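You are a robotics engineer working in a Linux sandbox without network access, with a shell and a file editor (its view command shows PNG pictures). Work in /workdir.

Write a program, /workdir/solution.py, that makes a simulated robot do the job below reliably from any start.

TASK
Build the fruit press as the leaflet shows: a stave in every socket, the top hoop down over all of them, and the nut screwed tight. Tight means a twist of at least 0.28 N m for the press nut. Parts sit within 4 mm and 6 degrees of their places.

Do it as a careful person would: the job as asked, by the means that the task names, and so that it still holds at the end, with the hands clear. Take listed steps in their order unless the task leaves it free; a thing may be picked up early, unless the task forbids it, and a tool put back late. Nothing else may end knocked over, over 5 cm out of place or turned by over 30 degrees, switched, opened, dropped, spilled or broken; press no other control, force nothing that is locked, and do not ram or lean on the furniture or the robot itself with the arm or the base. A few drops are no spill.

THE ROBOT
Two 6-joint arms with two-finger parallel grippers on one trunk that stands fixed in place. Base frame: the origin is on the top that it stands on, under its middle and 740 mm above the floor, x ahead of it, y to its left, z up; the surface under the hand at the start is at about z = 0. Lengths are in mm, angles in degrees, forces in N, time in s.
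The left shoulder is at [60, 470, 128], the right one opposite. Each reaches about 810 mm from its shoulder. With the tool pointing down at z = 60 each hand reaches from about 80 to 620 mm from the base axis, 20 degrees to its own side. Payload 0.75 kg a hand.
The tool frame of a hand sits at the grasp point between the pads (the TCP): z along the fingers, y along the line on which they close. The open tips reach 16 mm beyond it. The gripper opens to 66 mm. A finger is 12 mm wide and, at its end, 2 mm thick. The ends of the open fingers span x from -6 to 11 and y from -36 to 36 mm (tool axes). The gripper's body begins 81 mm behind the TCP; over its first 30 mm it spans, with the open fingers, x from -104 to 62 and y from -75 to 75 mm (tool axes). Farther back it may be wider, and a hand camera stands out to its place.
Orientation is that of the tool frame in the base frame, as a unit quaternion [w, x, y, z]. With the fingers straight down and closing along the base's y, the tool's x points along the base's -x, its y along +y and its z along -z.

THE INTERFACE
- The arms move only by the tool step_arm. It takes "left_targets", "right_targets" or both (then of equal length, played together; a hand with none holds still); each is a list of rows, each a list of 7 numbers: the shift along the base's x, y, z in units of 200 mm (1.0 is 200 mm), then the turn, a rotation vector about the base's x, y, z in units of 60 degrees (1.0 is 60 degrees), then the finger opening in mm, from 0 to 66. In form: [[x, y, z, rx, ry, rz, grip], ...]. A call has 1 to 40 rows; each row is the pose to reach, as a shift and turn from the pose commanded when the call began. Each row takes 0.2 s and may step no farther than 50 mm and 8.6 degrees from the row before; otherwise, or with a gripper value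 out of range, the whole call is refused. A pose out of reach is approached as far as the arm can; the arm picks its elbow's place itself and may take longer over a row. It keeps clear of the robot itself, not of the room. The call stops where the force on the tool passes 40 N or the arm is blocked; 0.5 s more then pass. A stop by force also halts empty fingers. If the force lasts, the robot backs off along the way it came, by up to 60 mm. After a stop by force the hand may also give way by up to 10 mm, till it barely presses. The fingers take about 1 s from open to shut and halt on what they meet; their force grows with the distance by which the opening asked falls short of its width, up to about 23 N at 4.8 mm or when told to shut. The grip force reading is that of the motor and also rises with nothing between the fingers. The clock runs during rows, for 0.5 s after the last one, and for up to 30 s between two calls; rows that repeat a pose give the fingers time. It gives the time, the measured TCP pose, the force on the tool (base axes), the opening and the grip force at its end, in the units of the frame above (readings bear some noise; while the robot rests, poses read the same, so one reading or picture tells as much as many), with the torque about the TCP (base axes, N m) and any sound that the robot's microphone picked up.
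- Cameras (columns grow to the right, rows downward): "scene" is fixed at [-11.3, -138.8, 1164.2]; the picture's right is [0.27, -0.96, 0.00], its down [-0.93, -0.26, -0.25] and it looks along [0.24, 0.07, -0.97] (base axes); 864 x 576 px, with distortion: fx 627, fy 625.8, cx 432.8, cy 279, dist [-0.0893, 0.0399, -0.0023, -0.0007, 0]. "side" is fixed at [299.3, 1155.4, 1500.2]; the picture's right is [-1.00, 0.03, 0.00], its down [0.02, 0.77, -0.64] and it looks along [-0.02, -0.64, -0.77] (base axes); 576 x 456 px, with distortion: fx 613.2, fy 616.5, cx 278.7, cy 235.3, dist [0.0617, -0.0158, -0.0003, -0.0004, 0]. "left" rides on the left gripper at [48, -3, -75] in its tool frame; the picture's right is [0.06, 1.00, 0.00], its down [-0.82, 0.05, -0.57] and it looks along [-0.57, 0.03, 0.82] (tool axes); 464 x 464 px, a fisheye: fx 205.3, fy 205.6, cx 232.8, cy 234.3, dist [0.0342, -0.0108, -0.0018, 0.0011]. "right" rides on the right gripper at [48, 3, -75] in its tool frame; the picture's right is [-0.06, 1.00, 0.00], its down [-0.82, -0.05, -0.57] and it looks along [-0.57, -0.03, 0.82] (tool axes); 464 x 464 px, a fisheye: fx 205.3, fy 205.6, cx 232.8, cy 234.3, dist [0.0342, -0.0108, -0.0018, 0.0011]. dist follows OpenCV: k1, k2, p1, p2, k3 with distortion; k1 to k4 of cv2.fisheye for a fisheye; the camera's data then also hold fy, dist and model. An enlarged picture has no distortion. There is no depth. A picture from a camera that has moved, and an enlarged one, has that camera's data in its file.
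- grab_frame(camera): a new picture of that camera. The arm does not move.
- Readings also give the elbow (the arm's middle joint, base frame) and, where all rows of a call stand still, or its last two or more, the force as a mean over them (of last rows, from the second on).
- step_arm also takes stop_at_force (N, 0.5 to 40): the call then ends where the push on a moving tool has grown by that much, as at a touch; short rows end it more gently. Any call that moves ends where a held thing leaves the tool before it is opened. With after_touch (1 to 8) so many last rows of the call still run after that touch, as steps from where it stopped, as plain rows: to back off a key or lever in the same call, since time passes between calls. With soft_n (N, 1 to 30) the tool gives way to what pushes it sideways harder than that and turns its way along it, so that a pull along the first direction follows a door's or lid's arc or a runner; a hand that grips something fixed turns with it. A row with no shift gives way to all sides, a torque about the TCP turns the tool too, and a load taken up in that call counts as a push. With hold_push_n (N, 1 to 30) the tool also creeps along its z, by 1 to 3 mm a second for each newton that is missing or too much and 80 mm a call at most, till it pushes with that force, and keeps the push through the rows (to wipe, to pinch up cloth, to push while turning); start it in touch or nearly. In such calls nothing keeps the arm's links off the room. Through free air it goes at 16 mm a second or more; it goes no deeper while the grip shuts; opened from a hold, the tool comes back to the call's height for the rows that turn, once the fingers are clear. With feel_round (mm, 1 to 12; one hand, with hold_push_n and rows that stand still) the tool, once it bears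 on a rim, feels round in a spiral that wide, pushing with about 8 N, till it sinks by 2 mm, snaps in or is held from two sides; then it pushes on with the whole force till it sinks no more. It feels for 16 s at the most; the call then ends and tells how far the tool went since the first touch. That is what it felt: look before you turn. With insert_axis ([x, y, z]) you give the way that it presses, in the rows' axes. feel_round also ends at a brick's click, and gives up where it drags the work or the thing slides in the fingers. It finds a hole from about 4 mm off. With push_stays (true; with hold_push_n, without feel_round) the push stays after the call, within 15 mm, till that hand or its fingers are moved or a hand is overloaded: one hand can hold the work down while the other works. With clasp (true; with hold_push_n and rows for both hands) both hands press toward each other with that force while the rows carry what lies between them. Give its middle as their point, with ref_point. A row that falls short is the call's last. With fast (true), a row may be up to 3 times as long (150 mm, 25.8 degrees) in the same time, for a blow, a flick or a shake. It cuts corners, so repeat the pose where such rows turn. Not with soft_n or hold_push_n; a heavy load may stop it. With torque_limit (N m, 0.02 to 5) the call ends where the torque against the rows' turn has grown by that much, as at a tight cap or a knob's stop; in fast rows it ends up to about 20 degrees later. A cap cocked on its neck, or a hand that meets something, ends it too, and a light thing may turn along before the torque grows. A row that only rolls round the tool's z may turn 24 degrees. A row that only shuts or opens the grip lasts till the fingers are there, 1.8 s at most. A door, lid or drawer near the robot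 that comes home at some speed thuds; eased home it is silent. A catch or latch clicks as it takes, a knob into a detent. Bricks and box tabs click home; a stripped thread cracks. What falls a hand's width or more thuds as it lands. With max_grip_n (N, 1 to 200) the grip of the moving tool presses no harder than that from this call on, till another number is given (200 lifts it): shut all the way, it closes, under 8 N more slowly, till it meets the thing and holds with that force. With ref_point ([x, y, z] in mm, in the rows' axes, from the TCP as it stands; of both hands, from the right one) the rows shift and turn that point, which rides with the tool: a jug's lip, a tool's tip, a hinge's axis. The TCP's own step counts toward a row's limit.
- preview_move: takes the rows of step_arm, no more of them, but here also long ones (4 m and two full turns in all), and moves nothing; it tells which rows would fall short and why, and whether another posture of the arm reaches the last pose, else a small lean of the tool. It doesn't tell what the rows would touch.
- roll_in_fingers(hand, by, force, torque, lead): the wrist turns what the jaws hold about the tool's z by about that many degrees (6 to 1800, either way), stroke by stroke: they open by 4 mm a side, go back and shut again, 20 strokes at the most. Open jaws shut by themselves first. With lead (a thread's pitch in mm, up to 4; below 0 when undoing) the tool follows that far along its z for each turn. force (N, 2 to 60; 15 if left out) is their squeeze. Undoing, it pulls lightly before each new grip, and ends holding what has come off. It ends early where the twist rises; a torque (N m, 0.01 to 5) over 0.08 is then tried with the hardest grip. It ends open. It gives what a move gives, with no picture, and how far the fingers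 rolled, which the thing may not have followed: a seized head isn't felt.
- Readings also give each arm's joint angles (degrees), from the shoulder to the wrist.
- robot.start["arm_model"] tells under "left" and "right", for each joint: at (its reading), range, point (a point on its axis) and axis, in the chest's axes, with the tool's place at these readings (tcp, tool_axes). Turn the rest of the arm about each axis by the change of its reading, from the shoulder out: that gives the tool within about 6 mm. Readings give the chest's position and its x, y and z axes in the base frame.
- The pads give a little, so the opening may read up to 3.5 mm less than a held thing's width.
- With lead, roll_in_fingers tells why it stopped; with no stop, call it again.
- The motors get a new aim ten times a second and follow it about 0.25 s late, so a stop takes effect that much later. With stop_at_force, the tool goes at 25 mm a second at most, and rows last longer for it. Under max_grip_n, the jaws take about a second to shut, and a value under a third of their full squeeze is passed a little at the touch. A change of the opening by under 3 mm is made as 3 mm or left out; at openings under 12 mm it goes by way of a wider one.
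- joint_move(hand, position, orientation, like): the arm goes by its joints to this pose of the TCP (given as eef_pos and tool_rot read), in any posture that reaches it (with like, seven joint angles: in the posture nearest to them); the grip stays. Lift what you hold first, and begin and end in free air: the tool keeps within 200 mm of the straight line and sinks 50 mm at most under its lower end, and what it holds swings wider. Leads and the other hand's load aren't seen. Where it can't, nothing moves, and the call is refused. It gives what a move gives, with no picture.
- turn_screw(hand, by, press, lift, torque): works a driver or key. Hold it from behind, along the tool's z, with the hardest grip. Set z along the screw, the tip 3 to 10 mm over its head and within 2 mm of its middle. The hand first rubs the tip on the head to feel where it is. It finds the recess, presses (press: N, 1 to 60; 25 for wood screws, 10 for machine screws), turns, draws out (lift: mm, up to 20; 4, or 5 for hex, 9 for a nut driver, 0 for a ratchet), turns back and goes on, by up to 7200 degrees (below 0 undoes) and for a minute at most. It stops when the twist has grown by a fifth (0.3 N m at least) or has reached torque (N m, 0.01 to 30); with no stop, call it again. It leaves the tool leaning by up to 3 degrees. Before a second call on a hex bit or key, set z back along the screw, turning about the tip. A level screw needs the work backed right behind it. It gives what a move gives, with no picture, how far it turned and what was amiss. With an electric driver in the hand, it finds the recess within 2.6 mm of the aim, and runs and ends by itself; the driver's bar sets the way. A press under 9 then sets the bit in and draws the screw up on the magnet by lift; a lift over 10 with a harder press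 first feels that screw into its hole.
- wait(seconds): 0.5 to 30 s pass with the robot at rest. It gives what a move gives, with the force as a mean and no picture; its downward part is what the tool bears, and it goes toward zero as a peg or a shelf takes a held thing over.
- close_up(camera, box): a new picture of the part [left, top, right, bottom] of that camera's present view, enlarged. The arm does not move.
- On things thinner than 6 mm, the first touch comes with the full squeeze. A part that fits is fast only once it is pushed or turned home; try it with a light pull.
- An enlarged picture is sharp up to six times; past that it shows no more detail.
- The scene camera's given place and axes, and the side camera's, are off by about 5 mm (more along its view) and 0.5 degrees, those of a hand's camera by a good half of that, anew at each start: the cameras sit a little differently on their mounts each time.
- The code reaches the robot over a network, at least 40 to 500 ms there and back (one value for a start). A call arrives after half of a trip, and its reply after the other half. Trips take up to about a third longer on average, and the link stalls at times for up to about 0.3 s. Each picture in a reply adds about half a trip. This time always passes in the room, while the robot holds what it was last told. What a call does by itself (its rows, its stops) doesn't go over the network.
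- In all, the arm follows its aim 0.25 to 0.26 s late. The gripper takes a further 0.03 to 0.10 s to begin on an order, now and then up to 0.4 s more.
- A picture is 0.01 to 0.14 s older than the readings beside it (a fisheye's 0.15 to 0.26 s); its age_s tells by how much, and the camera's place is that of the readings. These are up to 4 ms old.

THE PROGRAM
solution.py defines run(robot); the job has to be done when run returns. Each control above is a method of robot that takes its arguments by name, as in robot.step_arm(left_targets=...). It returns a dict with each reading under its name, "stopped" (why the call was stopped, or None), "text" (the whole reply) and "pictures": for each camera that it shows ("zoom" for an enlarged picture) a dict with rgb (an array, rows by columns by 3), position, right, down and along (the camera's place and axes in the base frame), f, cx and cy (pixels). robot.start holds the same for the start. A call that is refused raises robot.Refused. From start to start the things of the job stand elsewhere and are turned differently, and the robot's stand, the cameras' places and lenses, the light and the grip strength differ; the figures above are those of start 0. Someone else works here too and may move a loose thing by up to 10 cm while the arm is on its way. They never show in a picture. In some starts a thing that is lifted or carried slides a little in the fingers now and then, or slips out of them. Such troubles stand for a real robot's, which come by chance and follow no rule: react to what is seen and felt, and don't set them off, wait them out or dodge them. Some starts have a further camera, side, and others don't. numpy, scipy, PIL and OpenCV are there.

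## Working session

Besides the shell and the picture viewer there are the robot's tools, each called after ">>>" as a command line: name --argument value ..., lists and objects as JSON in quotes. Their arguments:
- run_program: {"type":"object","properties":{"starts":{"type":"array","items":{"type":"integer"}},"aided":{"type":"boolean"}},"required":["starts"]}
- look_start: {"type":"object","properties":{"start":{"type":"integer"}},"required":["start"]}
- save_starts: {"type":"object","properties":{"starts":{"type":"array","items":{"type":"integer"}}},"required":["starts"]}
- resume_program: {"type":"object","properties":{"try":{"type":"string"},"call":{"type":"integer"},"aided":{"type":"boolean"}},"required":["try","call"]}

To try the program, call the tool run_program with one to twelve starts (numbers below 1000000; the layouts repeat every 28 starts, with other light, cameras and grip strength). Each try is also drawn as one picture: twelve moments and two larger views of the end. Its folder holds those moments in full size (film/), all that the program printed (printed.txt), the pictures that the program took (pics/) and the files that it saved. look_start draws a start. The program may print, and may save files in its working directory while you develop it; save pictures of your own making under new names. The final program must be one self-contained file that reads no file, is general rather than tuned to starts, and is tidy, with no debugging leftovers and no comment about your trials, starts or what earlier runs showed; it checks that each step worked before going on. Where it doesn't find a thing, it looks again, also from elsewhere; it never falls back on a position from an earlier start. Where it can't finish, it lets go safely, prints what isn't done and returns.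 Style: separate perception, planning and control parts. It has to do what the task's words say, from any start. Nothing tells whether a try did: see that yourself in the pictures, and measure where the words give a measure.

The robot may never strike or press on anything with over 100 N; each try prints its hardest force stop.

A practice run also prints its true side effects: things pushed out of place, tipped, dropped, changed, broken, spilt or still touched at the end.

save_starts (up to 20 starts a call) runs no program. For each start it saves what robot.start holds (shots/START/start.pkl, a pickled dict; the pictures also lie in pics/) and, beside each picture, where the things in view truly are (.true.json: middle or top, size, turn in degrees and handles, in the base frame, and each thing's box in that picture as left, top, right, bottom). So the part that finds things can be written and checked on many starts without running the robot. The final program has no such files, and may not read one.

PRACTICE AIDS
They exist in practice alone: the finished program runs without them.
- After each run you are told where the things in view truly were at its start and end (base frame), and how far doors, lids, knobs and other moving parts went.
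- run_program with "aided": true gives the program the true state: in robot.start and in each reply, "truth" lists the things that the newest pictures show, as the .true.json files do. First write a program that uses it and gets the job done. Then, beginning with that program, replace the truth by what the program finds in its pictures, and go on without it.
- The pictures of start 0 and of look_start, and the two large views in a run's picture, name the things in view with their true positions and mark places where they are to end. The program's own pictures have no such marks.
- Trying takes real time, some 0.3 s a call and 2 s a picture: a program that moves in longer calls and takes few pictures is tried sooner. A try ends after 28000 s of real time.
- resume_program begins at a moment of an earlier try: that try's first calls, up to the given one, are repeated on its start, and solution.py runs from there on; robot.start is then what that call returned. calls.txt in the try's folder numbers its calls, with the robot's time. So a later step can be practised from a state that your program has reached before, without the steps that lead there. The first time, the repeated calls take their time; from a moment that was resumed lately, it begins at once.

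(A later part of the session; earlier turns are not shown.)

```bash
cd /workdir; cat src/42_search.py src/44_rummage.py
```

```text
# =============================================================================
# Perception: finding things
# =============================================================================

BINS = 8
SEEN, SURE = 0.5, 0.75


def edge_fields(image):
    """For each of a few directions of an edge's normal, how near each pixel is to such an edge."""
    image = cv2.GaussianBlur(image, (0, 0), 0.6)
    dx, dy = cv2.Sobel(image, -1, 1, 0) / 8, cv2.Sobel(image, -1, 0, 1) / 8
    brightness = cv2.blur(image.mean(2), (7, 7))
    ways = [(float(np.cos(a)), float(np.sin(a))) for a in np.arange(BINS) * np.pi / BINS]
    strengths = [contrast(dx * x + dy * y, brightness) for x, y in ways]
    strongest = np.max(strengths, axis=0)
    fields = []
    for (x, y), strength in zip(np.round(ways).astype(int), strengths):
        across = np.zeros((3, 3), np.uint8)
        across[1, 1] = across[1 + y, 1 + x] = across[1 - y, 1 - x] = 1
        crest = (strength >= cv2.dilate(strength, across)) & (strength > 0.94 * strongest)
        marks = (np.clip((strength - 0.012) / 0.06, 0, 1) * crest).astype(np.float32)
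        fields.append(cv2.GaussianBlur(cv2.dilate(marks, np.ones((3, 3))), (0, 0), 0.9))
    return np.array(fields)


def direction_bins(normals):
    return np.round(np.arctan2(normals[..., 1], normals[..., 0]) / np.pi * BINS).astype(int) % BINS


def agreement(view, shrink, points, normals):
    """Mean nearness to an edge of the shrunk picture, for each row of points."""
    level = max(0, round(2 * np.log2(shrink)))
    size = np.round(view.size / 2 ** (level / 2)).astype(int)
    if level not in view.fields:
        view.fields[level] = edge_fields(cv2.resize(view.image, size, interpolation=cv2.INTER_AREA))
    pixels = view.pixels(points)
    x, y = np.moveaxis(((pixels + 0.5) * size / view.size).astype(int).clip(0, size - 1), -1, 0)
    return np.where(view.shows(pixels, 0), view.fields[level][direction_bins(normals), y, x], 0.25).mean(-1)


def home_in(view, shape, start, spread, others=(), pivot=None):
    """The pose within about twice the spread (three turns, three shifts) whose edges agree best."""
    rng = np.random.default_rng(0)
    pivot = start[:3, 3] if pivot is None else pivot
    edges, _, normals = visible_edges(view, shape, start, others)
    if len(edges) < 12:
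        return start, 0.0
    points, normals = carry(start, thinned(edges[:, 0], 160)) - pivot, thinned(normals, 160)
    middle = points.mean(0) + pivot
    lever = np.radians(norm(points).mean())
    spread, scale = np.asarray(spread, float), view.scale_at(middle)
    steps = np.r_[np.zeros((1, 6)), rng.normal(size=(2500, 6)) * spread]
    blur = max(spread[3:].max() / 3, 1.5 / scale)
    while True:
        for _ in range(2):
            turns = Rotation.from_rotvec(steps[:, :3], degrees=True).as_matrix()
            moved = points @ turns.transpose(0, 2, 1) + (pivot + steps[:, 3:])[:, None]
            scores = agreement(view, blur * scale / 1.5, moved, normals)
            order = np.argsort(0.004 * ((steps / spread) ** 2).sum(1) - scores)[:40]
            best, score = steps[order[0]], scores[order[0]]
            jitter = rng.normal(size=(40, 16, 6)) * np.minimum(spread / 2, 0.5 * blur / np.r_[[lever] * 3, 1, 1, 1])
            jitter[:, :, 3:] += rng.normal(size=(40, 16, 1)) * np.minimum(spread[3:] / 2, 1.5 * blur) * unit(middle - view.eye)
            jitter[:, 0] = 0
            steps = (steps[order][:, None] + jitter).reshape(-1, 6)
        if blur * scale < 3.2:
            return nudged(start, best, pivot), score
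        blur /= 2


def measure(view, shape, start, spread, others=(), pivot=None):
    """Finds the shape near the start pose and fits it closely."""
    near, _ = home_in(view, shape, start, spread, others, pivot)
    return fit_shape(view, shape, near, spread, 4, others, pivot, expected=start)


def table_grid(x_range, y_range, step):
    x, y = np.meshgrid(np.arange(*x_range, step), np.arange(*y_range, step))
    return np.stack([x, y, 0.0 * x], -1)


def table_colour(view):
    """The usual colour of the table top in this picture."""
    pixels = view.pixels(table_grid((0, 600), (-600, 600), 12))
    colours = view.sample(pixels[view.shows(pixels)])
    warmth = np.log((colours[:, 0] + 6) / (colours[:, 2] + 6))
    colours = colours[warmth <= np.median(warmth)]
    return np.median(colours[colours.sum(1) >= np.percentile(colours.sum(1), 30)], axis=0)


def likeness(colours, table, ranges):
    """From 0 to 1: how well colours fall into ranges of warmth, greenness and lightness."""
    red, green, blue = np.moveaxis(np.log((colours + 6) / (table + 6)), -1, 0)
    features = red - blue, green - (red + blue) / 2, (red + green + blue) / 3
    outside = sum((np.maximum(np.maximum(low - value, value - high), 0) / slack) ** 2
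                  for value, (low, high), slack in zip(features, ranges, (0.12, 0.04, 0.2)))
    return np.exp(-0.5 * outside)


def colour_match(view, kind, T):
    points = carry(T, kind.faces if is_upright(T) else kind.shape.core)
    pixels = view.pixels(points)
    seen = view.shows(pixels) & ~view.hidden(points)
    return float(np.where(seen, likeness(view.sample(pixels), view.table, kind.colour), 0.3).mean())


def conviction(view, kind, fit):
    """From 0 to 1: how well both edges and colour speak for a fit."""
    return fit.support * np.sqrt(colour_match(view, kind, fit.pose))


def sweep(view, kind, area):
    """Likely poses of a thing that stands on the table within the area's x and y ranges, the likeliest first.

    The picture is laid flat at the heights of the thing's upper edges and faces,
    where trying every place is a matter of shifting it.
    """
    edges = kind.shape.edges[np.abs(kind.shape.edges[:, 1, 2]) < 0.1]
    for eye in circle(400, 1000, 4):
        edges = edges[~kind.shape.hides(edges[:, 0], eye, -0.25)]
    edges = thinned(edges, 80)
    size = norm(edges[:, 0, :2]).max()
    step = float(np.clip(size / 25, 2.0, 8))
    rim = int(size / step) + 2
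    grid = table_grid(*[(low - rim * step, high + rim * step) for low, high in area], step)
    rows, columns = np.array(grid.shape[:2]) - 2 * rim
    smooth = cv2.GaussianBlur(view.image, (0, 0), 0.35 * step * view.scale_at(grid.mean((0, 1))))

    @functools.cache
    def laid(level):
        pixels = view.pixels(grid + UP * 10 * level)
        return view.sample(pixels, smooth), view.shows(pixels)

    @functools.cache
    def fields(level):
        return np.where(laid(level)[1], edge_fields(laid(level)[0]), np.float32(0.25))

    @functools.cache
    def colour(level):
        return np.where(laid(level)[1], likeness(laid(level)[0], view.table, kind.colour), 0.3).astype(np.float32)

    def gathered(points, layer):
        total = np.zeros((rows, columns), np.float32)
        for i, (x, y, level) in enumerate(np.round(points / (step, step, 10)).astype(int)):
            total += layer(i, level)[rim + y:rim + y + rows, rim + x:rim + x + columns]
        return total / len(points)

    best, yaws = np.zeros((2, rows, columns), np.float32)
    for yaw in np.arange(*kind.yaws, np.degrees(2.5 * step / size)):
        R = about_z(yaw)
        bins = direction_bins(np.cross(edges[:, 1] @ R.T, UP))
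        scores = (gathered(edges[:, 0] @ R.T, lambda i, level: fields(level)[bins[i]])
                  * np.sqrt(gathered(kind.faces @ R.T, lambda i, level: colour(level))))
        yaws[scores > best] = yaw
        best = np.maximum(best, scores)
    while best.max() > 0.12:
        row, column = np.unravel_index(best.argmax(), best.shape)
        yield upright(*grid[rim + row, rim + column], yaws[row, column])
        cv2.circle(best, (int(column), int(row)), rim // 2, 0, -1)


def candidates(view, kind, area, possible=lambda T: True):
    """Possible poses at which the picture may show such a thing on the table, the surest first."""
    poses = itertools.islice(filter(possible, itertools.islice(sweep(view, kind, area), 40)), 5)
    side = max(3.0, kind.shape.bounds[1] / 25)
    fits = [measure(view, kind.shape, T, (0.4, 0.4, 3, side, side, 3)) for T in poses]
    scores = [conviction(view, kind, fit) for fit in fits]
    return [fits[i].pose for i in np.argsort(scores)[::-1] if scores[i] > 0.15]


def misplacement(view, shoulders):
    """What has to be done to the given pose of a fixed camera for the arms' feet to show where they stand."""
    fit = measure(view, foot_plates(shoulders), np.eye(4), (0.1, 0.1, 0.5, 10, 10, 8))
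    return inverse(fit.pose) if fit.support > 0.4 else np.eye(4)


def fit_press(view, start, spread, yaws, others=()):
    """Fits the press by its round rims first, and then by its sockets and feet at the best of these yaws."""
    def worth(T):
        edges, _, normals = visible_edges(view, PRESS.shape, T, others)
        return agreement(view, 1.5, carry(T, edges[:, 0]), normals) + 0.05 * colour_match(view, FEET, T) if len(edges) else 0

    pivot = carry(start, (0, 0, 60))
    T = measure(view, RIMS, start, (*spread[:2], 0.01, *spread[3:]), others, pivot).pose
    T = max((T @ upright(0, 0, 0, yaw) for yaw in yaws), key=worth)
    return measure(view, PRESS.shape, T, (0.7, 0.7, 1, 1.5, 1.5, 3), others, pivot)


def seek_press(view, T, others):
    """Fits the press when the camera may be some centimetres and degrees off."""
    places = itertools.islice(sweep(view, PRESS, [(value - 70, value + 70) for value in T[:2, 3]]), 1)
    starts = [T] + [upright(*U[:2, 3], 0, yaw_of(T)) for U in places]
    return max((fit_press(view, start, (3, 3, 0, 8, 8, 10), np.arange(-14, 15, 1.5), others) for start in starts),
               key=lambda fit: fit.support)


def confirm(view, kind, start, others=()):
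    """The pose near the start at which an enlarged picture shows the thing, or None."""
    close = view.closer(carry(start, kind.shape.frame(10)))
    if kind is PRESS:
        fit = fit_press(close, start, kind.spread(start, 0.6, 2, 2, 6), np.arange(-90, 90, 1.5))
    else:
        fit = measure(close, kind.shape, start, kind.spread(start, 0.6, 2, 2.3, 6), others)
    return fit.pose if fit.count > 40 and fit.support > 0.55 and conviction(close, kind, fit) > 0.35 else None
# =============================================================================
# Perception: finding a thing that has fallen
# =============================================================================

RUMMAGE_REACH, RUMMAGE_CELL = 175.0, 2.5


def laid_flat(view, centre):
    """The table round the centre, as a camera in the view's place would show it looking straight down.

    What is screened off is left black.
    """
    x, y, height = view.eye
    grid = table_grid(*[(value - RUMMAGE_REACH, value + RUMMAGE_REACH) for value in centre[:2]], RUMMAGE_CELL)[::-1]
    smooth = cv2.GaussianBlur(view.image, (0, 0), 0.35 * RUMMAGE_CELL * view.scale_at(centre))
    pixels = view.pixels(grid)
    seen = view.shows(pixels, 0) & ~view.hidden(grid.reshape(-1, 3)).reshape(grid.shape[:2])
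    return View(dict(rgb=view.sample(pixels, smooth) * seen[..., None], position=view.eye, right=(1, 0, 0), down=(0, -1, 0), along=-UP,
                     f=height / RUMMAGE_CELL, cx=(x - grid[0, 0, 0]) / RUMMAGE_CELL, cy=(grid[0, 0, 1] - y) / RUMMAGE_CELL))


def strange_edges(view, known):
    """The edge fields of a picture, with the edges of the known (shape, pose) pairs struck out."""
    struck = np.zeros((BINS, *view.size[::-1]), np.uint8)
    for pair in known:
        _, pixels, normals = visible_edges(view, *pair, [other for other in known if other is not pair])
        x, y = pixels.round().astype(int).T
        struck[direction_bins(normals), y, x] = 1
    struck = np.array([cv2.dilate(layer, np.ones((3, 3))) for layer in struck | np.roll(struck, 1, 0) | np.roll(struck, -1, 0)])
    return np.minimum(edge_fields(view.image), np.where(struck, np.float32(0.3), np.float32(1)))


def rests(kind):
    return [np.eye(3), UPSIDE_DOWN, *(ON_ITS_SIDES if kind.period else ())]


def settled(kind, T, eye):
    """The pose flat on the table that looks most like T from the eye."""
    ups = [R[2] * sign for R in rests(kind) for sign in (1, -1)]
    up = max((T[:3, :3] @ up for up in ups), key=lambda up: up[2])
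    middle = kind.middle(T)
    T = nudged(T, np.r_[unit(np.cross(up, UP)) * np.degrees(np.arccos(min(up[2], 1))), 0, 0, 0], middle)
    return shifted(T, (middle - eye) * carry(T, kind.shape.corners)[:, 2].min() / (eye - middle)[2])


def attitudes(kind, count):
    """Random rotations of a thing, each with a height for its lowest point.  Many are nearly level, as things come to rest."""
    rng = np.random.default_rng(0)
    for i, R in zip(range(count), itertools.cycle(rests(kind))):
        if i % 3:
            yield Rotation.random(random_state=rng).as_matrix(), rng.choice([0, 0, 25, 50, 90, 140])
        else:
            yield about_z(rng.uniform(0, 360)) @ turn(rng.normal(size=3) * 5) @ R, rng.choice([0, 0, 40, 145])


def rummage(view, kind, centre, known):
    """Likely poses of a thing that lies near the centre, any way up and on anything, the likeliest first.

    Its outline in each of many attitudes is shifted over the picture.
    """
    plan, rim = laid_flat(view, centre), int(1.6 * kind.shape.bounds[1] / RUMMAGE_CELL) + 4
    layers = np.r_[strange_edges(plan, known), [likeness(plan.image, view.table, kind.colour)]].astype(np.float32)
    layers[:, cv2.erode(plan.image[..., 0], np.ones((5, 5))) == 0] = 0.15
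    layers = np.pad(layers, ((0, 0), (rim, rim), (rim, rim)), constant_values=0.15)
    middle, (columns, rows) = kind.shape.bounds[0], plan.size

    def gathered(cells):
        corners = rim + cells[:, :2].clip(-rim, rim)
        return sum(layers[layer, y:y + rows, x:x + columns] for (x, y), layer in zip(corners, cells[:, 2])) / len(cells)

    found = []
    for R, floor in attitudes(kind, 4500 if kind.period else 1800):
        height = floor - ((kind.shape.corners - middle) @ R[2]).min()
        point = plan.eye + (centre - plan.eye) * (1 - height / plan.eye[2])
        T, origin = pose(point - R @ middle, R), plan.pixels(point)
        _, pixels, normals = visible_edges(plan, kind.shape, T)
        if height > 0.6 * plan.eye[2] or len(pixels) < 12:
            continue
        outline = np.unique(np.c_[(pixels - origin).round(), direction_bins(normals)].astype(int), axis=0)
        inside = np.c_[(plan.pixels(carry(T, kind.shape.core)) - origin).round(), np.full(len(kind.shape.core), BINS)].astype(int)
        scores = gathered(thinned(outline, 48)) * np.sqrt(gathered(thinned(inside, 12))) * len(outline) ** 0.15
        _, score, _, cell = cv2.minMaxLoc(scores)
        ray = plan.camera[:3, :3] @ plan.rays(cell)
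        swivel = np.degrees(np.cross(unit(point - plan.eye), ray))
        found.append((score, nudged(T, np.r_[swivel, plan.eye + ray * (height - plan.eye[2]) / ray[2] - point], point)))
    return [T for _, T in sorted(found, key=lambda entry: -entry[0])]


def distinct(kind, poses, count):
    """The first poses that differ in attitude."""
    def is_like(A, B):
        x, _, z = np.diag(A[:3, :3].T @ B[:3, :3])
        return (abs(z) if len(kind.flips) > 1 else z) > 0.97 and (abs(x) > 0.93 or not kind.period)

    kept = []
    for T in poses:
        if len(kept) < count and not any(is_like(T, U) for U in kept):
            kept.append(T)
    return kept


def credibility(view, kind, T, known):
    """From 0 to 1: how far a thing at the pose T shows in its colour, and where no known thing of its kind accounts for that."""
    points, (warmth, greenness, (dark, light)) = carry(T, kind.shape.core), kind.colour
    pixels = view.pixels(points)
    shown = view.shows(pixels) & ~view.hidden(points, known, -1.5)
    fresh = alike = shown * likeness(view.sample(pixels), view.table, (warmth, greenness, (dark - 0.8, light + 0.2)))
    for U in [U for shape, U in known if shape is kind.shape]:
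        fresh = fresh * ~kind.shape.hides(carry(inverse(U), 2 * points - view.eye), carry(inverse(U), view.eye), 5)
    return (alike.sum() / max(shown.sum(), 1)) ** 0.75 * min(1, fresh.mean() / 0.4) ** 0.5


def lookalikes(kind, T, eye):
    """Poses that are easily taken for T from the eye: rolled about the thing's length, or tipped toward the eye."""
    middle, length = kind.middle(T), T[:3, np.ptp(kind.shape.corners, axis=0).argmax()]
    across = unit(np.cross(length, middle - eye))
    turns = [length * angle for angle in range(25, 151, 25)] + [across * angle for angle in (-15, 15)]
    return [nudged(T, np.r_[vector, 0, 0, 0], middle) for vector in turns]


def scored(view, kind, poses, depth, known):
    """(score, pose) pairs, the best first, for the fits from some poses and from those that look like them."""
    def pair(start, spread=(4, 4, 4, 4, 4, depth), odds=0.95):
        fit = measure(view, kind.shape, start, spread, known, kind.middle(start))
        return odds * fit.support * min(1, fit.count / 100) * credibility(view, kind, fit.pose, known), fit.pose

    def ranked(pairs):
        return sorted(pairs, key=lambda pair: -pair[0])

    level = distinct(kind, [settled(kind, T, view.eye) for T in poses], 4)
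    pairs = ranked([pair(T, kind.spread(T, 1, 4, 4, 3), 1.0) for T in level] + [pair(T) for T in poses])
    doubtful = distinct(kind, [T for _, T in pairs], 3) if 0.3 < pairs[0][0] < 0.85 else []
    return ranked(pairs + [pair(U) for T in doubtful for U in lookalikes(kind, T, view.eye)])


def suspects(view, kind, centre, known, starts=()):
    """For each place near the centre where a thing may lie, its (score, pose) pairs; the best place first."""
    centre, places = centre * (1, 1, 0), []
    for T in [*starts, *rummage(view.closer(centre + circle(1.2 * RUMMAGE_REACH, 0)), kind, centre, known)[:300]]:
        ray = unit(kind.middle(T) - view.eye)
        poses = next((poses for way, poses in places if norm(way - ray) * norm(centre - view.eye) < 23), None)
        if poses is None:
            places.append((ray, [T]))
        else:
            poses.append(T)
    findings = []
    for _, poses in places[:len(starts) + 4]:
        poses = distinct(kind, poses, 10)
        close = view.closer(np.concatenate([carry(T, kind.shape.frame(15)) for T in poses[:4]]))
        findings.append(scored(close, kind, poses, 10, known))
    return sorted((pairs for pairs in findings if pairs[0][0] > 0.35), key=lambda pairs: -pairs[0][0])
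```

```bash
cd /workdir; cat src/50_planning.py
```

```text
# =============================================================================
# Planning: free ways for an arm
# =============================================================================

DRAWN_IN = np.array([0.0, -35.0, 95.0, 0.0, 110.0, 0.0])


def skin(solid, spacing):
    """Points spread over a solid's surface."""
    if isinstance(solid, Tube):
        levels = np.linspace(solid.bottom, solid.top, int((solid.top - solid.bottom) / spacing) + 2)
        return np.concatenate([circle(radius, z, int(6.3 * radius / spacing) + 6)
                               for radius in (solid.inner, solid.outer) if radius for z in levels])
    points = []
    for triangle in solid.corners[ConvexHull(solid.corners).simplices]:
        n = int(norm(triangle - np.roll(triangle, 1, 0)).max() / spacing) + 1
        points.append(np.array([(i, j, n - i - j) for i in range(n + 1) for j in range(n + 1 - i)]) / n @ triangle)
    points = np.concatenate(points)
    return points[np.unique(np.round(points / (0.6 * spacing)), axis=0, return_index=True)[1]]


HAND_BODY = Shape(box((-21, 21), (-77, 77), (-99, -74)), box((-34, 36), (-26, 26), (-135, -85)),
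                  box((-22, 22), (-26, 26), (-215, -135)), box((25, 67), (-11, 11), (-92, -69)),
                  Hull([(x, y, z) for y in (-23, 23) for x, z in ((-53, -114), (-98, -92), (-109, -115), (-65, -137), (-34, -125))]))
PAD = np.array([3.4, 0.0, 11.0])
BODY_SKIN = np.concatenate([skin(solid, 11) for solid in HAND_BODY.solids])
FINGER_SKIN = np.concatenate([skin(solid, 4.5) for solid in finger_shape(1).solids])


def hand_skin(opening):
    return np.r_[FINGER_SKIN + np.outer(np.sign(FINGER_SKIN[:, 1]), (0, (opening - 1) / 2, 0)), BODY_SKIN]


@functools.cache
def part_skin(kind):
    return np.concatenate([skin(solid, 8) for solid in kind.shape.solids])


@functools.cache
def footprint(kind):
    """The room on the table that a thing keeps from others."""
    points = (circle(101, 0, 24) if kind is PRESS else part_skin(kind))[:, :2]
    heights = -15, kind.shape.corners[:, 2].max() + 15
    return Shape(Hull([(*point, z) for point in points[ConvexHull(points).vertices] for z in heights]))


def limb(a, b, radius):
    """A rod from a to b, as a (shape, pose) pair."""
    z = unit(b - a)
    x = unit(np.cross(z, (0.31, 0.9, 0.3)))
    return Shape(Tube(0, radius, -0.6 * radius, norm(b - a) + 0.6 * radius)), pose(a, np.stack([x, np.cross(z, x), z], 1))


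def arm_solids(arm, q, opening):
    elbow, tool = arm.linkage.frames(q)[0], arm.calibration.tool(q)
    return [limb(arm.linkage.shoulder, elbow, 55), limb(elbow, carry(tool, UP * -WRIST_TO_TCP), 50),
            (HAND_BODY, tool), (finger_shape(opening), tool)]


def way_off(T):
    """The direction in which the fingers of a tool at T slide off what lies between them: up, unless they close aslant."""
    return unit(UP - T[:3, 1] * T[2, 1]) if T[2, 2] < -0.3 else -T[:3, 2]


def fixtures(shoulder):
    """The robot's body, given one of its shoulders: the camera mast and the feet of the arms."""
    mast = [(Shape(Tube(0, 49, 0, 58), Tube(0, 38, 58, 95)), np.eye(4)), limb(UP * 80, np.array([-180, 0, 680]), 25)]
    foot = Shape(Tube(0, 106, 0, 9), Tube(0, 66, 0, 80), Tube(0, 52, 80, 150), box((-190, 0), (-55, 55), (0, 60)))
    return mast + [(foot, upright(shoulder[0], side * shoulder[1])) for side in (1, -1)]


def least_gap(points, obstacles, least):
    """How far the points stay from the (shape, pose) pairs, if that is under least."""
    for shape, T in obstacles:
        middle, size = shape.bounds
        near = points[norm(points - carry(T, middle)) < size + max(least, 0)]
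        if len(near):
            least = min(least, shape.gap(carry(inverse(T), near)).min())
    return least


def clearance(points, obstacles, radius=0.0):
    """How far balls round the points stay from the obstacles, up to 40 mm.  They may come right down to the table."""
    return least_gap(points, obstacles, min(40.0 + radius, points[:, 2].min() + 8)) - radius


def arm_clearance(arm, q, points, obstacles):
    """The clearance of the forearm and of points that ride with the tool.

    The robot shuns its own body by the commanded pose, so that has to be clear too.
    """
    T, commanded = arm.calibration.tool(q), arm.linkage.tool(q - arm.band(q)[0])
    forearm = np.linspace(arm.linkage.frames(q)[0], carry(T, UP * -WRIST_TO_TCP), 20)
    gap = min(clearance(carry(T, points), obstacles), clearance(forearm, obstacles, 35))
    return least_gap(carry(commanded, points), arm.body, gap)


def leaning(arm, T, pivot, least=0):
    """The posture for the tool pose, with the hand leant back about the pivot as far as the reach asks."""
    axis = unit(np.cross(T[:3, 3] - arm.linkage.shoulder, UP))
    for lean in range(least, 70, 2):
        q = arm.calibration.joints(nudged(T, np.r_[axis * lean, 0, 0, 0], pivot))
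        if arm.linkage.room(q) > (4 if lean else 1):
            return q, lean
    raise Setback("a pose is out of reach")


def column(arm, q, height, point, slant):
    """Postures from q on that lift a point of the tool, slowly at first, as far as the arm can.

    With a slant the tool also comes in toward the shoulder, after the first 20 mm.
    """
    T = arm.calibration.tool(q)
    inward = (arm.linkage.shoulder - T[:3, 3]) * (1, 1, 0)
    postures, risen, lean = [q], 0.0, 0
    while risen < height:
        risen = min(height, risen + np.clip(0.5 * risen, 5, 25))
        shift = UP * risen + inward * np.clip(slant * (risen - 20) / norm(inward), 0, 0.4)
        try:
            q, lean = leaning(arm, shifted(T, shift), carry(T, point) + shift, lean)
        except Setback:
            break
        postures.append(q)
    return postures


def swing(arm, start, goal):
    """Postures between two others, with all joints speeding up and slowing down together."""
    count = int(1.3 * len(arm.linkage.rows_between(start, goal))) + 2
    speeds = np.minimum(np.minimum(np.arange(count), np.arange(count)[::-1]) + 0.7, 2.5)
    return list(start + np.outer(np.cumsum(speeds) / speeds.sum(), goal - start))


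def route(arm, goal, points, point, obstacles):
    """The lowest free way to a posture: up, across and down.  To get round the mast the arm draws in on its way.

    The points, in the tool's frame, cover the hand and what it holds.
    """
    def room(postures):
        return min(arm_clearance(arm, q, points, obstacles) for q in postures)

    ends = arm.q, goal
    lowest = [carry(arm.calibration.tool(q), points)[:, 2].min() for q in ends]
    snug = min(3.0, room(ends) - 1.5)
    ways = []
    for (draws_in, slant), level in itertools.product(((False, 0), (True, 0), (True, 1.2)), (65, 105, 140, 175, 215, 250, 290)):
        up, down = [column(arm, q, level - low, point, slant) for q, low in zip(ends, lowest)]
        via = [DRAWN_IN + (up[-1] + down[-1]) * (0.5, 0, 0, 0, 0, 0.5)] if draws_in else []
        across = [q for a, b in itertools.pairwise([up[-1], *via, down[-1]]) for q in swing(arm, a, b)]
        ways.append((min(room(across) - 20, room(up + down) - snug), room(across), up[1:] + across + down[-2::-1]))
        if ways[-1][0] > 0:
            return ways[-1][2]
    _, gap, way = max(ways, key=lambda way: min(way[1], 25) + way[0])
    if gap < 3:
        raise Setback("there is no free way")
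    return way


def way_clear(arm, points, obstacles):
    """The short shift of the tool that gains most room, for an arm that is hemmed in."""
    def room(shift):
        q = arm.calibration.joints(shifted(arm.tool, shift))
        return arm_clearance(arm, q, points, obstacles) if arm.linkage.room(q) > 0 else -np.inf

    shifts, snug = np.r_[[UP * 30], circle(22, 22), circle(30, 3)], min(room(0 * UP), 5) - 1
    return max((shift for shift in shifts if min(room(shift / 3), room(shift / 1.5)) > snug), key=room, default=0 * UP)


def overlook(arm, point, tilt=0, roll=0, side=0):
    """The posture in which the fingers point at a place from 200 mm higher up."""
    R = (about_z(heading(point - arm.linkage.shoulder)) @ turn((side, 0, 0)) @ about_y(-tilt) @ about_z(roll)
         @ FINGERS_DOWN)
    return leaning(arm, pose(point + R[:, 2] * 200 / R[2, 2], R), point)[0]


def spanner(arm, nut, height, roll=0.0):
    """The posture with the fingers' ends astride the nut's axis, at a height over its underside."""
    point = nut[:3, 3] + UP * height
    R = about_z(heading(point - arm.linkage.shoulder)) @ FINGERS_DOWN
    return np.r_[leaning(arm, pose(point - R @ (0, 0, 6), R), point)[0][:5], roll]
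```

```bash
cd /workdir; cat src/52_moves.py
```

```text
# =============================================================================
# Planning: what stands where, and which arm takes it how
# =============================================================================

RELAY_COST = 10.0
WORK_AREA = (110, 600), (-480, 481)
SAFE_AREA = (20, 590), (-520, 520)
MEETING_POINTS = (260, 0, 400), (360, 0, 400)


class Grasp:
    """A way to hold a part, width thick there, with the opening to come with.

    The pads meet at the point, with the tool turned by R in the part's frame.
    """

    def __init__(self, point, R, width, gape, cost):
        self.tool = pose(np.asarray(point, float) - R @ PAD, R)
        self.width, self.gape, self.release, self.cost = width, gape, min(width + 8, gape), cost


def grasps(point, width, gape, sides, tilts):
    """Grasps from above that close along the given headings.  With a positive tilt the hand leans back to its camera's side."""
    return [Grasp(point, about_z(side - 90) @ about_y(-tilt) @ FINGERS_DOWN, width, gape, abs(tilt - 5) / (12 if tilt >= 0 else 8))
            for side in sides for tilt in tilts]


def pinches(point, axis, width, angles, short=0.0, cost=3.0, slack=16.0):
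    """Grasps that close along an axis, coming from these angles round it and stopping a little short of the point."""
    frame = {"x": about_z(-90), "y": np.eye(3), "z": turn((90, 0, 0)) @ about_y(90)}[axis]
    tools = [frame @ about_y(angle) @ about_z(roll) @ FINGERS_DOWN for angle in angles for roll in (0, 180)]
    return [Grasp(point - R[:, 2] * short, R, width, min(width + slack, 66), cost) for R in tools]


GRASPS = {
    STRAINER: grasps((0, 0, 10.5), 28, 56, [90], (-20, 0, 10, 20, 30)),
    LOWER_HOOP: grasps((67, 0, 12), 3.2, 28, [0, 180], (0, 10, 20, 30, 40)),
    STAVE: grasps((0, 0, STAVE_LENGTH - 11), 10, 26, [0], (-50, -20, -10, 0, 10, 20, 30, 40, 50))
    + grasps((0, 0, STAVE_LENGTH - 7), 28, 44, [90], (20, 35))
    + grasps((2, 0, STAVE_LENGTH - 11), 28, 46, [90], (-60, -50))
    + grasps((-2, 0, STAVE_LENGTH - 11), 28, 46, [90], (50, 60)),
    TOP_HOOP: grasps((58.4, 0, 10), 20, 46, [0, 180], (0, 10, 20, 30, 40)),
    PLATE: grasps((0, 0, 20), 42, 66, [90], (-20, 0, 10, 20, 30)),
    BLOCK: grasps((0, 0, 31), 40, 66, [90], range(-40, 41, 10)),
    WASHER: grasps((0, 0, 6.5), 38, 62, [90], (-30, -15, 0, 10, 20, 30)),
    NUT: grasps((0, 0, 13), 32, 60, [90], range(-30, 31, 10)) + grasps((0, 0, 13), 32, 60, [60, 120], (-20, 0, 20)),
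}
QUARTER_ROUND, HALF_ROUND, ASLANT = range(0, 91, 15), range(0, 181, 15), range(-60, 61, 20)
PINCHES = {
    STRAINER: pinches((0, 0, 10), "y", 28, (0, 15, 30, 45), 1) + pinches((38, 0, 1.5), "z", 3, ASLANT)
    + pinches((25, 0, 0), "x", 42, (170, 180, 190), 1, cost=5, slack=9),
    LOWER_HOOP: pinches((67, 0, 12), "x", 3.2, range(-45, 46, 15), slack=22) + pinches((67, 0, 10), "z", 20, ASLANT, -2),
    STAVE: [grasp for z, cost in ((55, 3), (78, 3.5), (101, 4)) for axis, width in (("x", 10), ("y", 28))
            for grasp in pinches((0, 0, z), axis, width, QUARTER_ROUND, 1.5, cost)],
    TOP_HOOP: pinches((58.4, 0, 9.5), "x", 20, (-35, -18, 0, 18, 35, 145, 162, 180, 198, 215), slack=24)
    + pinches((60, 0, 9.5), "z", 19, ASLANT),
    PLATE: pinches((0, 0, 19), "y", 42, (0, 15, 30, 45), 1, slack=24) + pinches((36, 0, 6), "z", 12, ASLANT)
    + pinches((24.5, 0, 0), "x", 40, (170, 180, 190), 0.5, cost=5, slack=9),
    BLOCK: pinches((0, 0, 19.5), "y", 40, QUARTER_ROUND, 8, slack=22) + pinches((0, 0, 19.5), "z", 39, QUARTER_ROUND, 10, slack=22),
    WASHER: pinches((0, 0, 4.5), "y", 38, QUARTER_ROUND, 1.5) + pinches((12, 0, 4.5), "z", 9, [0]),
    NUT: pinches((0, 0, 11), "y", 32, HALF_ROUND, 5, slack=24) + pinches((0, 0, 11), "z", 22, (60, 90, 120), 8),
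}


class Thing:
    """A thing with its pose, if that is known, and the seat that it is at, if any."""

    def __init__(self, kind, seat=None):
        self.kind, self.seat = kind, seat
        self.pose = self.last_pose = None
        self.fitted = self.handled = False

    @property
    def is_astray(self):
        """Whether it has fallen over, or onto something."""
        return not self.seat and not (is_upright(self.pose) and self.pose[2, 3] < 12)


class Seat:
    """A place for a part on the press or a rack, or else on the table.  From the height entry on, its way down is guided."""

    def __init__(self, kind, base, offset, entry=0.0):
        self.kind, self.base, self.offset = kind, base, offset
        self.depth = entry - offset[2, 3]
        self.on_spindle = entry == SPINDLE_TOP
        self.period = 0 if kind is NUT or not base else kind.period

    @property
    def pose(self):
        return self.base.pose @ self.offset if self.base else self.offset

    @property
    def poses(self):
        """The poses in which a part may be left here."""
        if self.base or is_upright(self.offset):
            return turned(self.pose, self.period)
        return [nudged(T, (0, 0, yaw, 0, 0, 0), self.kind.middle(T))
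                for T in turned(self.offset, self.kind.period or 360) for yaw in (0, 180)]

    def misfit(self, T):
        """How far a pose is off this seat: above 1 it does not sit properly."""
        off = inverse(self.pose) @ T
        yaw = wrap(yaw_of(off), self.period) if self.period else 0
        side = norm(self.kind.middle(off)[:2])
        return max(side / 4, off[2, 3] / 4.5, lean_of(off) / (4.5 if self.kind is STAVE else 3), abs(yaw) / 3.5)

    def holds(self, T):
        """Whether a part at this pose has passed the entry."""
        off = inverse(self.pose) @ T
        return norm(off[:2, 3]) < 5 and -15 < off[2, 3] < max(self.depth - 5, 4) and lean_of(off) < 15


def leaflet_steps(press):
    """The seats, step by step."""
    def seat(kind, z, entry=SPINDLE_TOP, yaw=0.0, radius=0.0):
        return Seat(kind, press, upright(0, 0, z, yaw) @ upright(radius, 0), entry)

    staves = [seat(STAVE, FLOOR, SOCKET_TOP + 2, 36 * k, STAVE_CIRCLE) for k in range(-2, 8)]
    return [[seat(STRAINER, FLOOR)], [seat(LOWER_HOOP, 62, COLLAR_TOP + 1)], staves[:5], staves[5:],
            [seat(TOP_HOOP, 134.5, FLOOR + STAVE_LENGTH)], [seat(PLATE, 55)], [seat(BLOCK, 80, yaw=90)], [seat(BLOCK, 119)],
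            [seat(WASHER, 158)], [seat(NUT, THREAD_START)]]


class World:
    """What is known of the things on the table."""

    def __init__(self, arms):
        self.arms = arms
        self.fixed = arms[0].body
        self.things = [Thing(kind) for kind in STOCK]
        self.press = self.things[0]
        self.steps = leaflet_steps(self.press)
        self.seats = [seat for step in self.steps for seat in step]
        self.mishaps = collections.Counter()

    def other(self, arm):
        return self.arms[arm is self.arms[0]]

    def place(self, thing, T):
        """Notes where a thing stands.  A rack that is newly found brings its staves."""
        if thing.kind is RACK:
            thing.kind = EMPTY_RACK
            for x in RACK_SLOTS:
                self.seats.append(Seat(STAVE, thing, upright(x, 0, RACK_FLOOR), RACK_TOP))
                self.things.append(Thing(STAVE, self.seats[-1]))
        elif thing.kind is EMPTY_RACK and thing.pose is None:
            T = max(turned(T, 180), key=lambda U: U[:3, 0] @ thing.last_pose[:3, 0])
        for rider in self.riders(thing):
            rider.pose = T @ (rider.seat.offset if rider.pose is None else inverse(thing.pose) @ rider.pose)
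        thing.pose = T

    def place_fallen(self, thing, T):
        """Notes where a part has come to rest: in a seat, or else on top of what bears it."""
        T = thing.kind.righted(T)
        thing.seat = next((seat for seat in self.vacant(thing.kind) if seat.holds(T)), None)
        points, obstacles = carry(T, part_skin(thing.kind)), self.obstacles(thing)
        rise = next((rise for rise in range(9) if thing.seat or clearance(points + UP * rise, obstacles) > -1), 0)
        thing.pose = shifted(T, UP * rise)

    def lose(self, thing):
        """Forgets where a thing is, along with what it carries."""
        for other in [thing, *self.riders(thing)]:
            other.last_pose, other.pose = other.pose, None
        thing.seat = None

    def riders(self, base):
        return [thing for thing in self.things if thing.seat and thing.seat.base is base]

    def missing(self, *kinds):
        return [thing for thing in self.things if thing.pose is None and not thing.seat and thing.kind in kinds]

    def outline(self, thing):
        """The shape by which a thing shows in a picture, and what may hide it."""
        staves = [rider for rider in self.riders(thing) if rider.kind is STAVE and (rider.fitted or thing is not self.press)]
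        if thing.kind is EMPTY_RACK:
            shape = rack_shape(tuple(stave.seat.offset[0, 3] for stave in staves))
        elif staves:
            shape = press_shape(tuple(yaw_of(stave.seat.offset) for stave in staves))
        else:
            shape = thing.kind.shape
        return shape, self.obstacles(thing, *staves)

    def known(self, *without):
        return [thing for thing in self.things if thing.pose is not None and thing not in without]

    def standing(self, *without):
        return [(thing.kind.shape, thing.pose) for thing in self.known(*without)]

    def obstacles(self, *without):
        return self.fixed + self.standing(*without)

    def has_room(self, kind, T):
        """Whether a thing could stand there beside those that are known."""
        taken = [(footprint(thing.kind), thing.pose) for thing in self.known() if is_upright(thing.pose)]
        return clearance(carry(T, np.r_[thinned(part_skin(kind), 200), [UP]]), self.fixed + taken) > -8

    def could_lie(self, kind, T):
        """Whether a lost part could be at this pose: borne by something, and not sunk into it."""
        points, obstacles = carry(T, part_skin(kind)), self.obstacles()
        gaps = np.min([shape.gap(carry(inverse(U) @ T, kind.shape.core)) for shape, U in obstacles], axis=0)
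        is_borne = -12 < points[:, 2].min() and min(points[:, 2].min(), clearance(points, obstacles)) < 12
        return is_borne and np.median(gaps) > -1.5

    def is_blocked(self, seat, *without):
        """Whether a fallen part lies in the way down to a seat."""
        way = [carry(seat.pose, part_skin(seat.kind)) + UP * rise for rise in np.arange(0, max(seat.depth, 0) + 30, 5)]
        strays = [(thing.kind.shape, thing.pose) for thing in self.known(*without) if thing.is_astray]
        return clearance(np.concatenate(way), strays) < 1

    def occupant(self, seat):
        return next((thing for thing in self.things if thing.seat is seat), None)

    def filled(self, seat):
        return any(thing.seat is seat and thing.fitted for thing in self.things)

    def vacant(self, kind):
        return [seat for seat in self.seats if seat.kind is kind and seat.base.pose is not None and not self.occupant(seat)]


class Stance:
    """One way to have a part in the hand at some place: its pose, turned as suits the arm, and how far short the hand stops."""

    def __init__(self, cost=np.inf, T=None, drop=0.0):
        self.cost, self.pose, self.drop = cost, T, drop


def strain(arm, T):
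    """How awkward a tool pose is for the arm.  A sharply bent elbow brings the hand up against the shoulder."""
    q = arm.calibration.joints(T) if T[2, 2] < -0.3 or T[2, 3] > 300 else None
    room = arm.linkage.room(q)
    return np.inf if room < 3 else 20 / room + max(0, q[2] - 152) / 2 + (q[3] / 50) ** 2 + (q[5] / 100) ** 2


def best_stance(arm, poses, G, rise, opening, obstacles, drops=(0,), checks=(0,)):
    """The easiest stance with the tool at G in a part at one of the poses, from which it can go straight up by rise.

    The hand has to be clear there, and so far off it as the checks tell.
    """
    strains = [strain(arm, T @ G) for T in poses]
    strains = [max(low, strain(arm, shifted(T @ G, UP * rise))) if low < np.inf else low for low, T in zip(strains, poses)]
    points, best = hand_skin(opening), Stance()
    for i in np.argsort(strains):
        for drop in drops:
            if strains[i] + drop / 25 >= best.cost:
                break
            T = shifted(poses[i] @ G, UP * drop)
            postures = [arm.calibration.joints(shifted(T, way_off(T) * distance)) for distance in checks]
            gap = min(0 if q is None else arm_clearance(arm, q, points, obstacles) for q in postures)
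            cost = strains[i] + drop / 25 + max(0, 7 - gap) ** 2 / 8
            if gap > 1.5 and cost < best.cost:
                best = Stance(cost, poses[i], drop)
    return best


def takings(world, thing, T, choice=GRASPS):
    """For each arm and grasp with which a part can be taken from the pose T, the stance to do it in."""
    obstacles, poses, checks = world.obstacles(thing), thing.kind.alike(T), (0,) if thing.seat else (0, 20, 45)
    stances = {(arm, grasp): best_stance(arm, poses, grasp.tool, 35, grasp.gape, obstacles, checks=checks)
               for arm in world.arms for grasp in choice[thing.kind]}
    return {way: stance for way, stance in stances.items() if stance.cost < np.inf}


def ease(world, thing, T):
    """What it costs at the least to take a part from the pose T in a way in which it can be fitted."""
    return min([np.inf] + [stance.cost for stance in takings(world, thing, T).values()])


def leaving(arm, seat, G, opening, obstacles, poses=None):
    """The stance in which to leave a part at a seat.  Along a guide it may slide the last of the way by itself."""
    drops = np.arange(0, max(min(seat.depth - 9, 75), 5) + 1, 6 if seat.depth > 30 else 2.5) if seat.base else (0,)
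    return best_stance(arm, poses or seat.poses, G, max(35, seat.depth + 10), opening, obstacles, drops)


def leavings(world, seat, *without):
    """A function that gives, for an arm and a grasp, the stance in which to leave a part at a seat."""
    obstacles = world.obstacles(world.occupant(seat), *without)
    if world.is_blocked(seat, *without):
        return lambda arm, grasp: Stance()
    return functools.cache(lambda arm, grasp: leaving(arm, seat, grasp.tool, grasp.release, obstacles))


def way_out(world, arm):
    """The level shift that brings the load out from under what overhangs it."""
    def room(shift):
        return min(clearance(points + shift + UP * 6, obstacles), 5)

    points, obstacles = np.r_[carry(arm.load_pose, part_skin(arm.load.kind)), carry(arm.tool, hand_skin(arm.width))], world.obstacles()
    shifts, snug = np.concatenate([np.zeros((1, 3))] + [circle(length, 0) for length in (12, 24, 36, 48)]), room(0) - 2
    return next(shift for shift in sorted(shifts, key=lambda shift: norm(shift) / 12 - room(shift))
                if all(room(shift * share) > snug for share in (0.2, 0.4, 0.6, 0.8)))


def best_overlook(world, kind, T):
    """The arm and posture from which a thing at the pose T shows best."""
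    point, obstacles, options = kind.middle(T), world.obstacles(), []
    for arm, tilt, roll, side in itertools.product(world.arms, (0, 25), (0, 80, -80), (0, 20, -20)):
        with contextlib.suppress(Setback):
            q = overlook(arm, point, tilt, roll, side)
            if arm_clearance(arm, q, hand_skin(66), obstacles) > 15:
                shown = len(visible_edges(arm.outlook(arm.calibration.tool(q)), kind.shape, T, obstacles)[0])
                options.append((shown - 5 * strain(arm, arm.calibration.tool(q)) - abs(side) / 2, arm, q))
    if not options:
        raise Setback(f"no hand can get over the {kind.name}")
    return max(options, key=lambda option: option[0])[1:]


def vantage(world, arm, T):
    """The tool pose near T from which the press and the top of its spindle show best past the hand and its load."""
    def worth(U):
        view, top = arm.outlook(U), carry(world.press.pose, circle(9, SPINDLE_TOP))
        clear = (view.shows(view.pixels(top), 15) & ~view.hidden(top)).mean()
        return len(visible_edges(view, PRESS.shape, world.press.pose, world.standing(world.press))[0]) + 600 * clear

    ahead = unit(T[:3, 0] * (1, 1, 0))
    shifts = [-ahead * a + np.cross(ahead, UP) * b for a in (0, 25, 40, 55) for b in (-50, -25, 0, 25, 50)]
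    return shifted(T, max(shifts, key=lambda shift: worth(shifted(T, shift)) - 3 * norm(shift)))


class Move:
    """The cheapest way to carry a thing to a seat with one arm and one grasp."""

    def __init__(self, world, thing, seat, takes, leaves):
        self.thing, self.seat, self.cost = thing, seat, np.inf
        costs = {way: take.cost + way[1].cost + 2 * world.mishaps[way] for way, take in takes.items()}
        for way in sorted(costs, key=costs.get):
            if costs[way] < self.cost and costs[way] + leaves(*way).cost < self.cost:
                self.arm, self.grasp = way
                self.cost, self.take, self.leave = costs[way] + leaves(*way).cost, takes[way], leaves(*way)


def table_seats(world, thing, R, arms):
    """Free places on the table for a part that is turned by R; those that these arms reach best."""
    kind, obstacles = thing.kind, world.obstacles(thing)
    radius, middle = kind.shape.bounds[1], R @ kind.shape.bounds[0]
    offset = np.r_[-middle[:2], -(part_skin(kind) @ R[2]).min()]
    probe = np.r_[circle(radius, 12, 24), circle(radius / 2, 12)]
    spots = sorted(table_grid(*WORK_AREA, 30).reshape(-1, 3),
                   key=lambda spot: sum(abs(norm((spot - arm.linkage.shoulder)[:2]) - 380) ** 3 for arm in arms))
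    free = (spot for spot in spots if clearance(spot + probe, obstacles) > 19.9)
    return [Seat(kind, None, upright(*spot, yaw) @ pose(offset, R))
            for spot in itertools.islice(free, 0, 12, 2) for yaw in range(0, 1 if is_upright(R) else 180, 36)]


def relay(world, thing, seat, takes, leaves):
    """The first of the cheapest two moves that bring a thing to a seat by way of another place, and their cost."""
    ends = [min(takes, key=lambda way: takes[way].cost), min(itertools.product(world.arms, GRASPS[thing.kind]), key=lambda way: leaves(*way).cost)]
    options = [(None, np.inf)]
    for station in world.vacant(STAVE) if thing.kind is STAVE else table_seats(world, thing, np.eye(3), [arm for arm, _ in ends]):
        first = Move(world, thing, station, takes, leavings(world, station, thing))
        if station is not seat and first.cost < np.inf:
            second = Move(world, thing, seat, takings(world, thing, first.leave.pose), leaves)
            options.append((first, first.cost + second.cost + RELAY_COST / 2))
    return min(options, key=lambda option: option[1])


def rescue(world, thing):
    """The move that lays a fallen part on the bare table, if possible so that it is then easy to take, and its cost."""
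    takes, best = takings(world, thing, thing.pose, PINCHES), (None, np.inf)
    for (rank, R), arm in itertools.product(enumerate(thing.kind.rests), world.arms):
        own = {way: take for way, take in takes.items() if way[0] is arm}
        for station in table_seats(world, thing, R, [arm]) if own else ():
            move = Move(world, thing, station, own, leavings(world, station, thing))
            if move.cost + RELAY_COST * (0.5 + rank) < best[1] and norm((station.pose - thing.pose)[:3, 3]) > 60:
                onward = min(ease(world, thing, move.leave.pose), 3 * RELAY_COST)
                best = min(best, (move, move.cost + RELAY_COST * (0.5 + rank) + onward), key=lambda option: option[1])
    passed = [(swap, swap.cost + RELAY_COST * 1.5) for swap in swaps(world, thing, takes)] if len(thing.kind.flips) == 1 else []
    return min([best] + passed, key=lambda option: option[1])


class Swap:
    """A move that takes a part and passes it to the other hand, which holds it from its top."""

    def __init__(self, cost, thing, way, take):
        self.cost, self.thing, self.take = cost, thing, take
        self.arm, self.grasp = way


def meeting(world, giver, kind, G, width):
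    """How a part that is held with the tool at G is best passed on: the cost, the giver's posture, the other's grasp and stance."""
    taker = world.other(giver)
    facing = heading(taker.linkage.shoulder - giver.linkage.shoulder)
    poses = [pose(point, about_z(facing + yaw) @ about_y(90 + pitch) @ about_z(spin))
             for point in MEETING_POINTS for yaw in (-25, 0, 25) for pitch in (-25, 0, 25) for spin in range(0, 360, 30)]
    strains = {i: strain(giver, T @ G) for i, T in enumerate(poses)}
    best = np.inf, None, None, None
    for i in sorted(strains, key=strains.get)[:40]:
        if strains[i] >= best[0]:
            break
        q = giver.calibration.joints(poses[i] @ G)
        obstacles = world.obstacles() + arm_solids(giver, q, width + 10)
        for grasp in GRASPS[kind]:
            stance = best_stance(taker, turned(poses[i], kind.period or 30), grasp.tool, 0, grasp.gape, obstacles, checks=(0, 30))
            if strains[i] + grasp.cost + stance.cost < best[0]:
                best = strains[i] + grasp.cost + stance.cost, q, grasp, stance
    return best


def swaps(world, thing, takes):
    costs = {way: take.cost + way[1].cost + 2 * world.mishaps[way] for way, take in takes.items()}
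    for arm, grasp in sorted(costs, key=costs.get)[:6]:
        if meeting(world, arm, thing.kind, grasp.tool, grasp.width)[0] < np.inf:
            yield Swap(costs[arm, grasp], thing, (arm, grasp), takes[arm, grasp])
            return


class Shove:
    """A push with shut fingers: the tool starts at G in the thing's frame and goes by the shift."""

    def __init__(self, cost, way, thing, G, shift):
        self.cost, self.thing, self.G, self.shift = cost, thing, G, shift
        self.arm, self.way = way[0], way


def shoves(world, thing):
    """The pushes that bring a part from where it cannot be taken to where it can."""
    obstacles, body = world.obstacles(thing), carry(thing.pose, part_skin(thing.kind))
    middle, snug = body.mean(0), min(4.0, clearance(body, obstacles)) - 1
    tools = [about_z(aside) @ about_y(-28) @ about_z(roll) @ FINGERS_DOWN
             for aside in (-55, -30, 0, 30, 55) for roll in range(0, 360, 30)]
    height = max(5.0, body[:, 2].max() / 3)
    long_side = heading(np.linalg.eigh(np.cov(body[:, :2].T))[1][:, 1])
    yaws = [yaw for yaw in range(0, 360, 15) if not thing.kind.period or abs(wrap(yaw, 90)) < 20]
    for yaw, length in itertools.product(yaws, (55, 85)):
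        line = upright(*middle[:2], 0, long_side + yaw)
        shift, points = line[:3, 0] * length, carry(inverse(line), body)
        met = points[(np.abs(points[:, 1]) < 6) & (points[:, 2] > 4), 0]
        if (not len(met) or not all(low < value < high for value, (low, high) in zip(middle + shift, SAFE_AREA))
                or min(clearance(body + shift * share, obstacles) for share in (0.25, 0.5, 0.75, 1)) < snug):
            continue
        onward = ease(world, thing, shifted(thing.pose, shift))
        shift = line[:3, 0] * (length + 12)
        for arm, R in itertools.product(world.arms, tools) if onward < RELAY_COST else ():
            G = pose(np.array([met.min() - 12, 0, height]) - R @ (PAD[0], 0, 16), R)
            cost = onward + length / 100 + best_stance(arm, [line], G, 35, 0, world.obstacles(), checks=(0, 25, 50)).cost
            for share in (0.35, 0.7, 1) if cost < np.inf else ():
                cost += best_stance(arm, [shifted(line, shift * share)], G, 35, 0, obstacles).cost
            if cost < np.inf:
                way = arm, heading(shift) // 20
                yield Shove(cost + 2 * world.mishaps[way], way, thing, inverse(thing.pose) @ line @ G, shift)


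def loose(world, seats):
    """The parts that could fill these seats, by groups: what sits badly in one of them or has fallen goes first."""
    things = [thing for thing in world.known() if thing.kind is seats[0].kind and not thing.fitted]
    misfits = [thing for thing in things if thing.seat in seats]
    groups = [[thing] for thing in things if thing.is_astray] + [[thing for thing in things if not thing.is_astray]]
    return [misfits] if misfits else [group for group in groups if group]


def direct_move(world, seat, takes, leaves):
    return min((Move(world, thing, seat, takes[thing], leaves) for thing in takes), key=lambda move: move.cost)


def hardest(world, seats):
    """The seat to fill next: the hardest, while there is most choice of parts and of places to hand them over."""
    takes = {thing: takings(world, thing, thing.pose) for group in loose(world, seats) for thing in group if len(seats) > 1}
    return max(seats, key=lambda seat: direct_move(world, seat, takes, leavings(world, seat)).cost) if takes else seats[0]


def moves_toward(world, seat, things):
    """Moves that bring one of the things to the seat or else make that possible, each with its cost in all."""
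    takes = {thing: takings(world, thing, thing.pose) for thing in things}
    leaves = leavings(world, seat, *[thing for thing in things if thing.is_astray])
    move = direct_move(world, seat, takes, leaves)
    options = [(move, move.cost)]
    if move.cost > RELAY_COST:
        thing = min(takes, key=lambda thing: min([np.inf] + [take.cost + way[1].cost for way, take in takes[thing].items()]))
        if takes[thing]:
            options.append(relay(world, thing, seat, takes[thing], leaves))
        if thing.is_astray and min(cost for _, cost in options) > 2.5 * RELAY_COST:
            options.append(rescue(world, thing))
    return options


def next_move(world, seat):
    """What to do next toward filling the seat.  A part is shoved only if none can be taken."""
    groups = loose(world, [seat])
    unseated = [thing for group in groups for thing in group if not thing.seat]
    for options in itertools.chain((moves_toward(world, seat, group) for group in groups),
                                   ([(shove, shove.cost) for shove in shoves(world, thing)] for thing in unseated)):
        move, cost = min(options, key=lambda option: option[1], default=(None, np.inf))
        if cost < np.inf:
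            return move
    raise Impasse(f"no arm can bring a {seat.kind.name} to its place" if groups else f"no {seat.kind.name} is to be seen")
```

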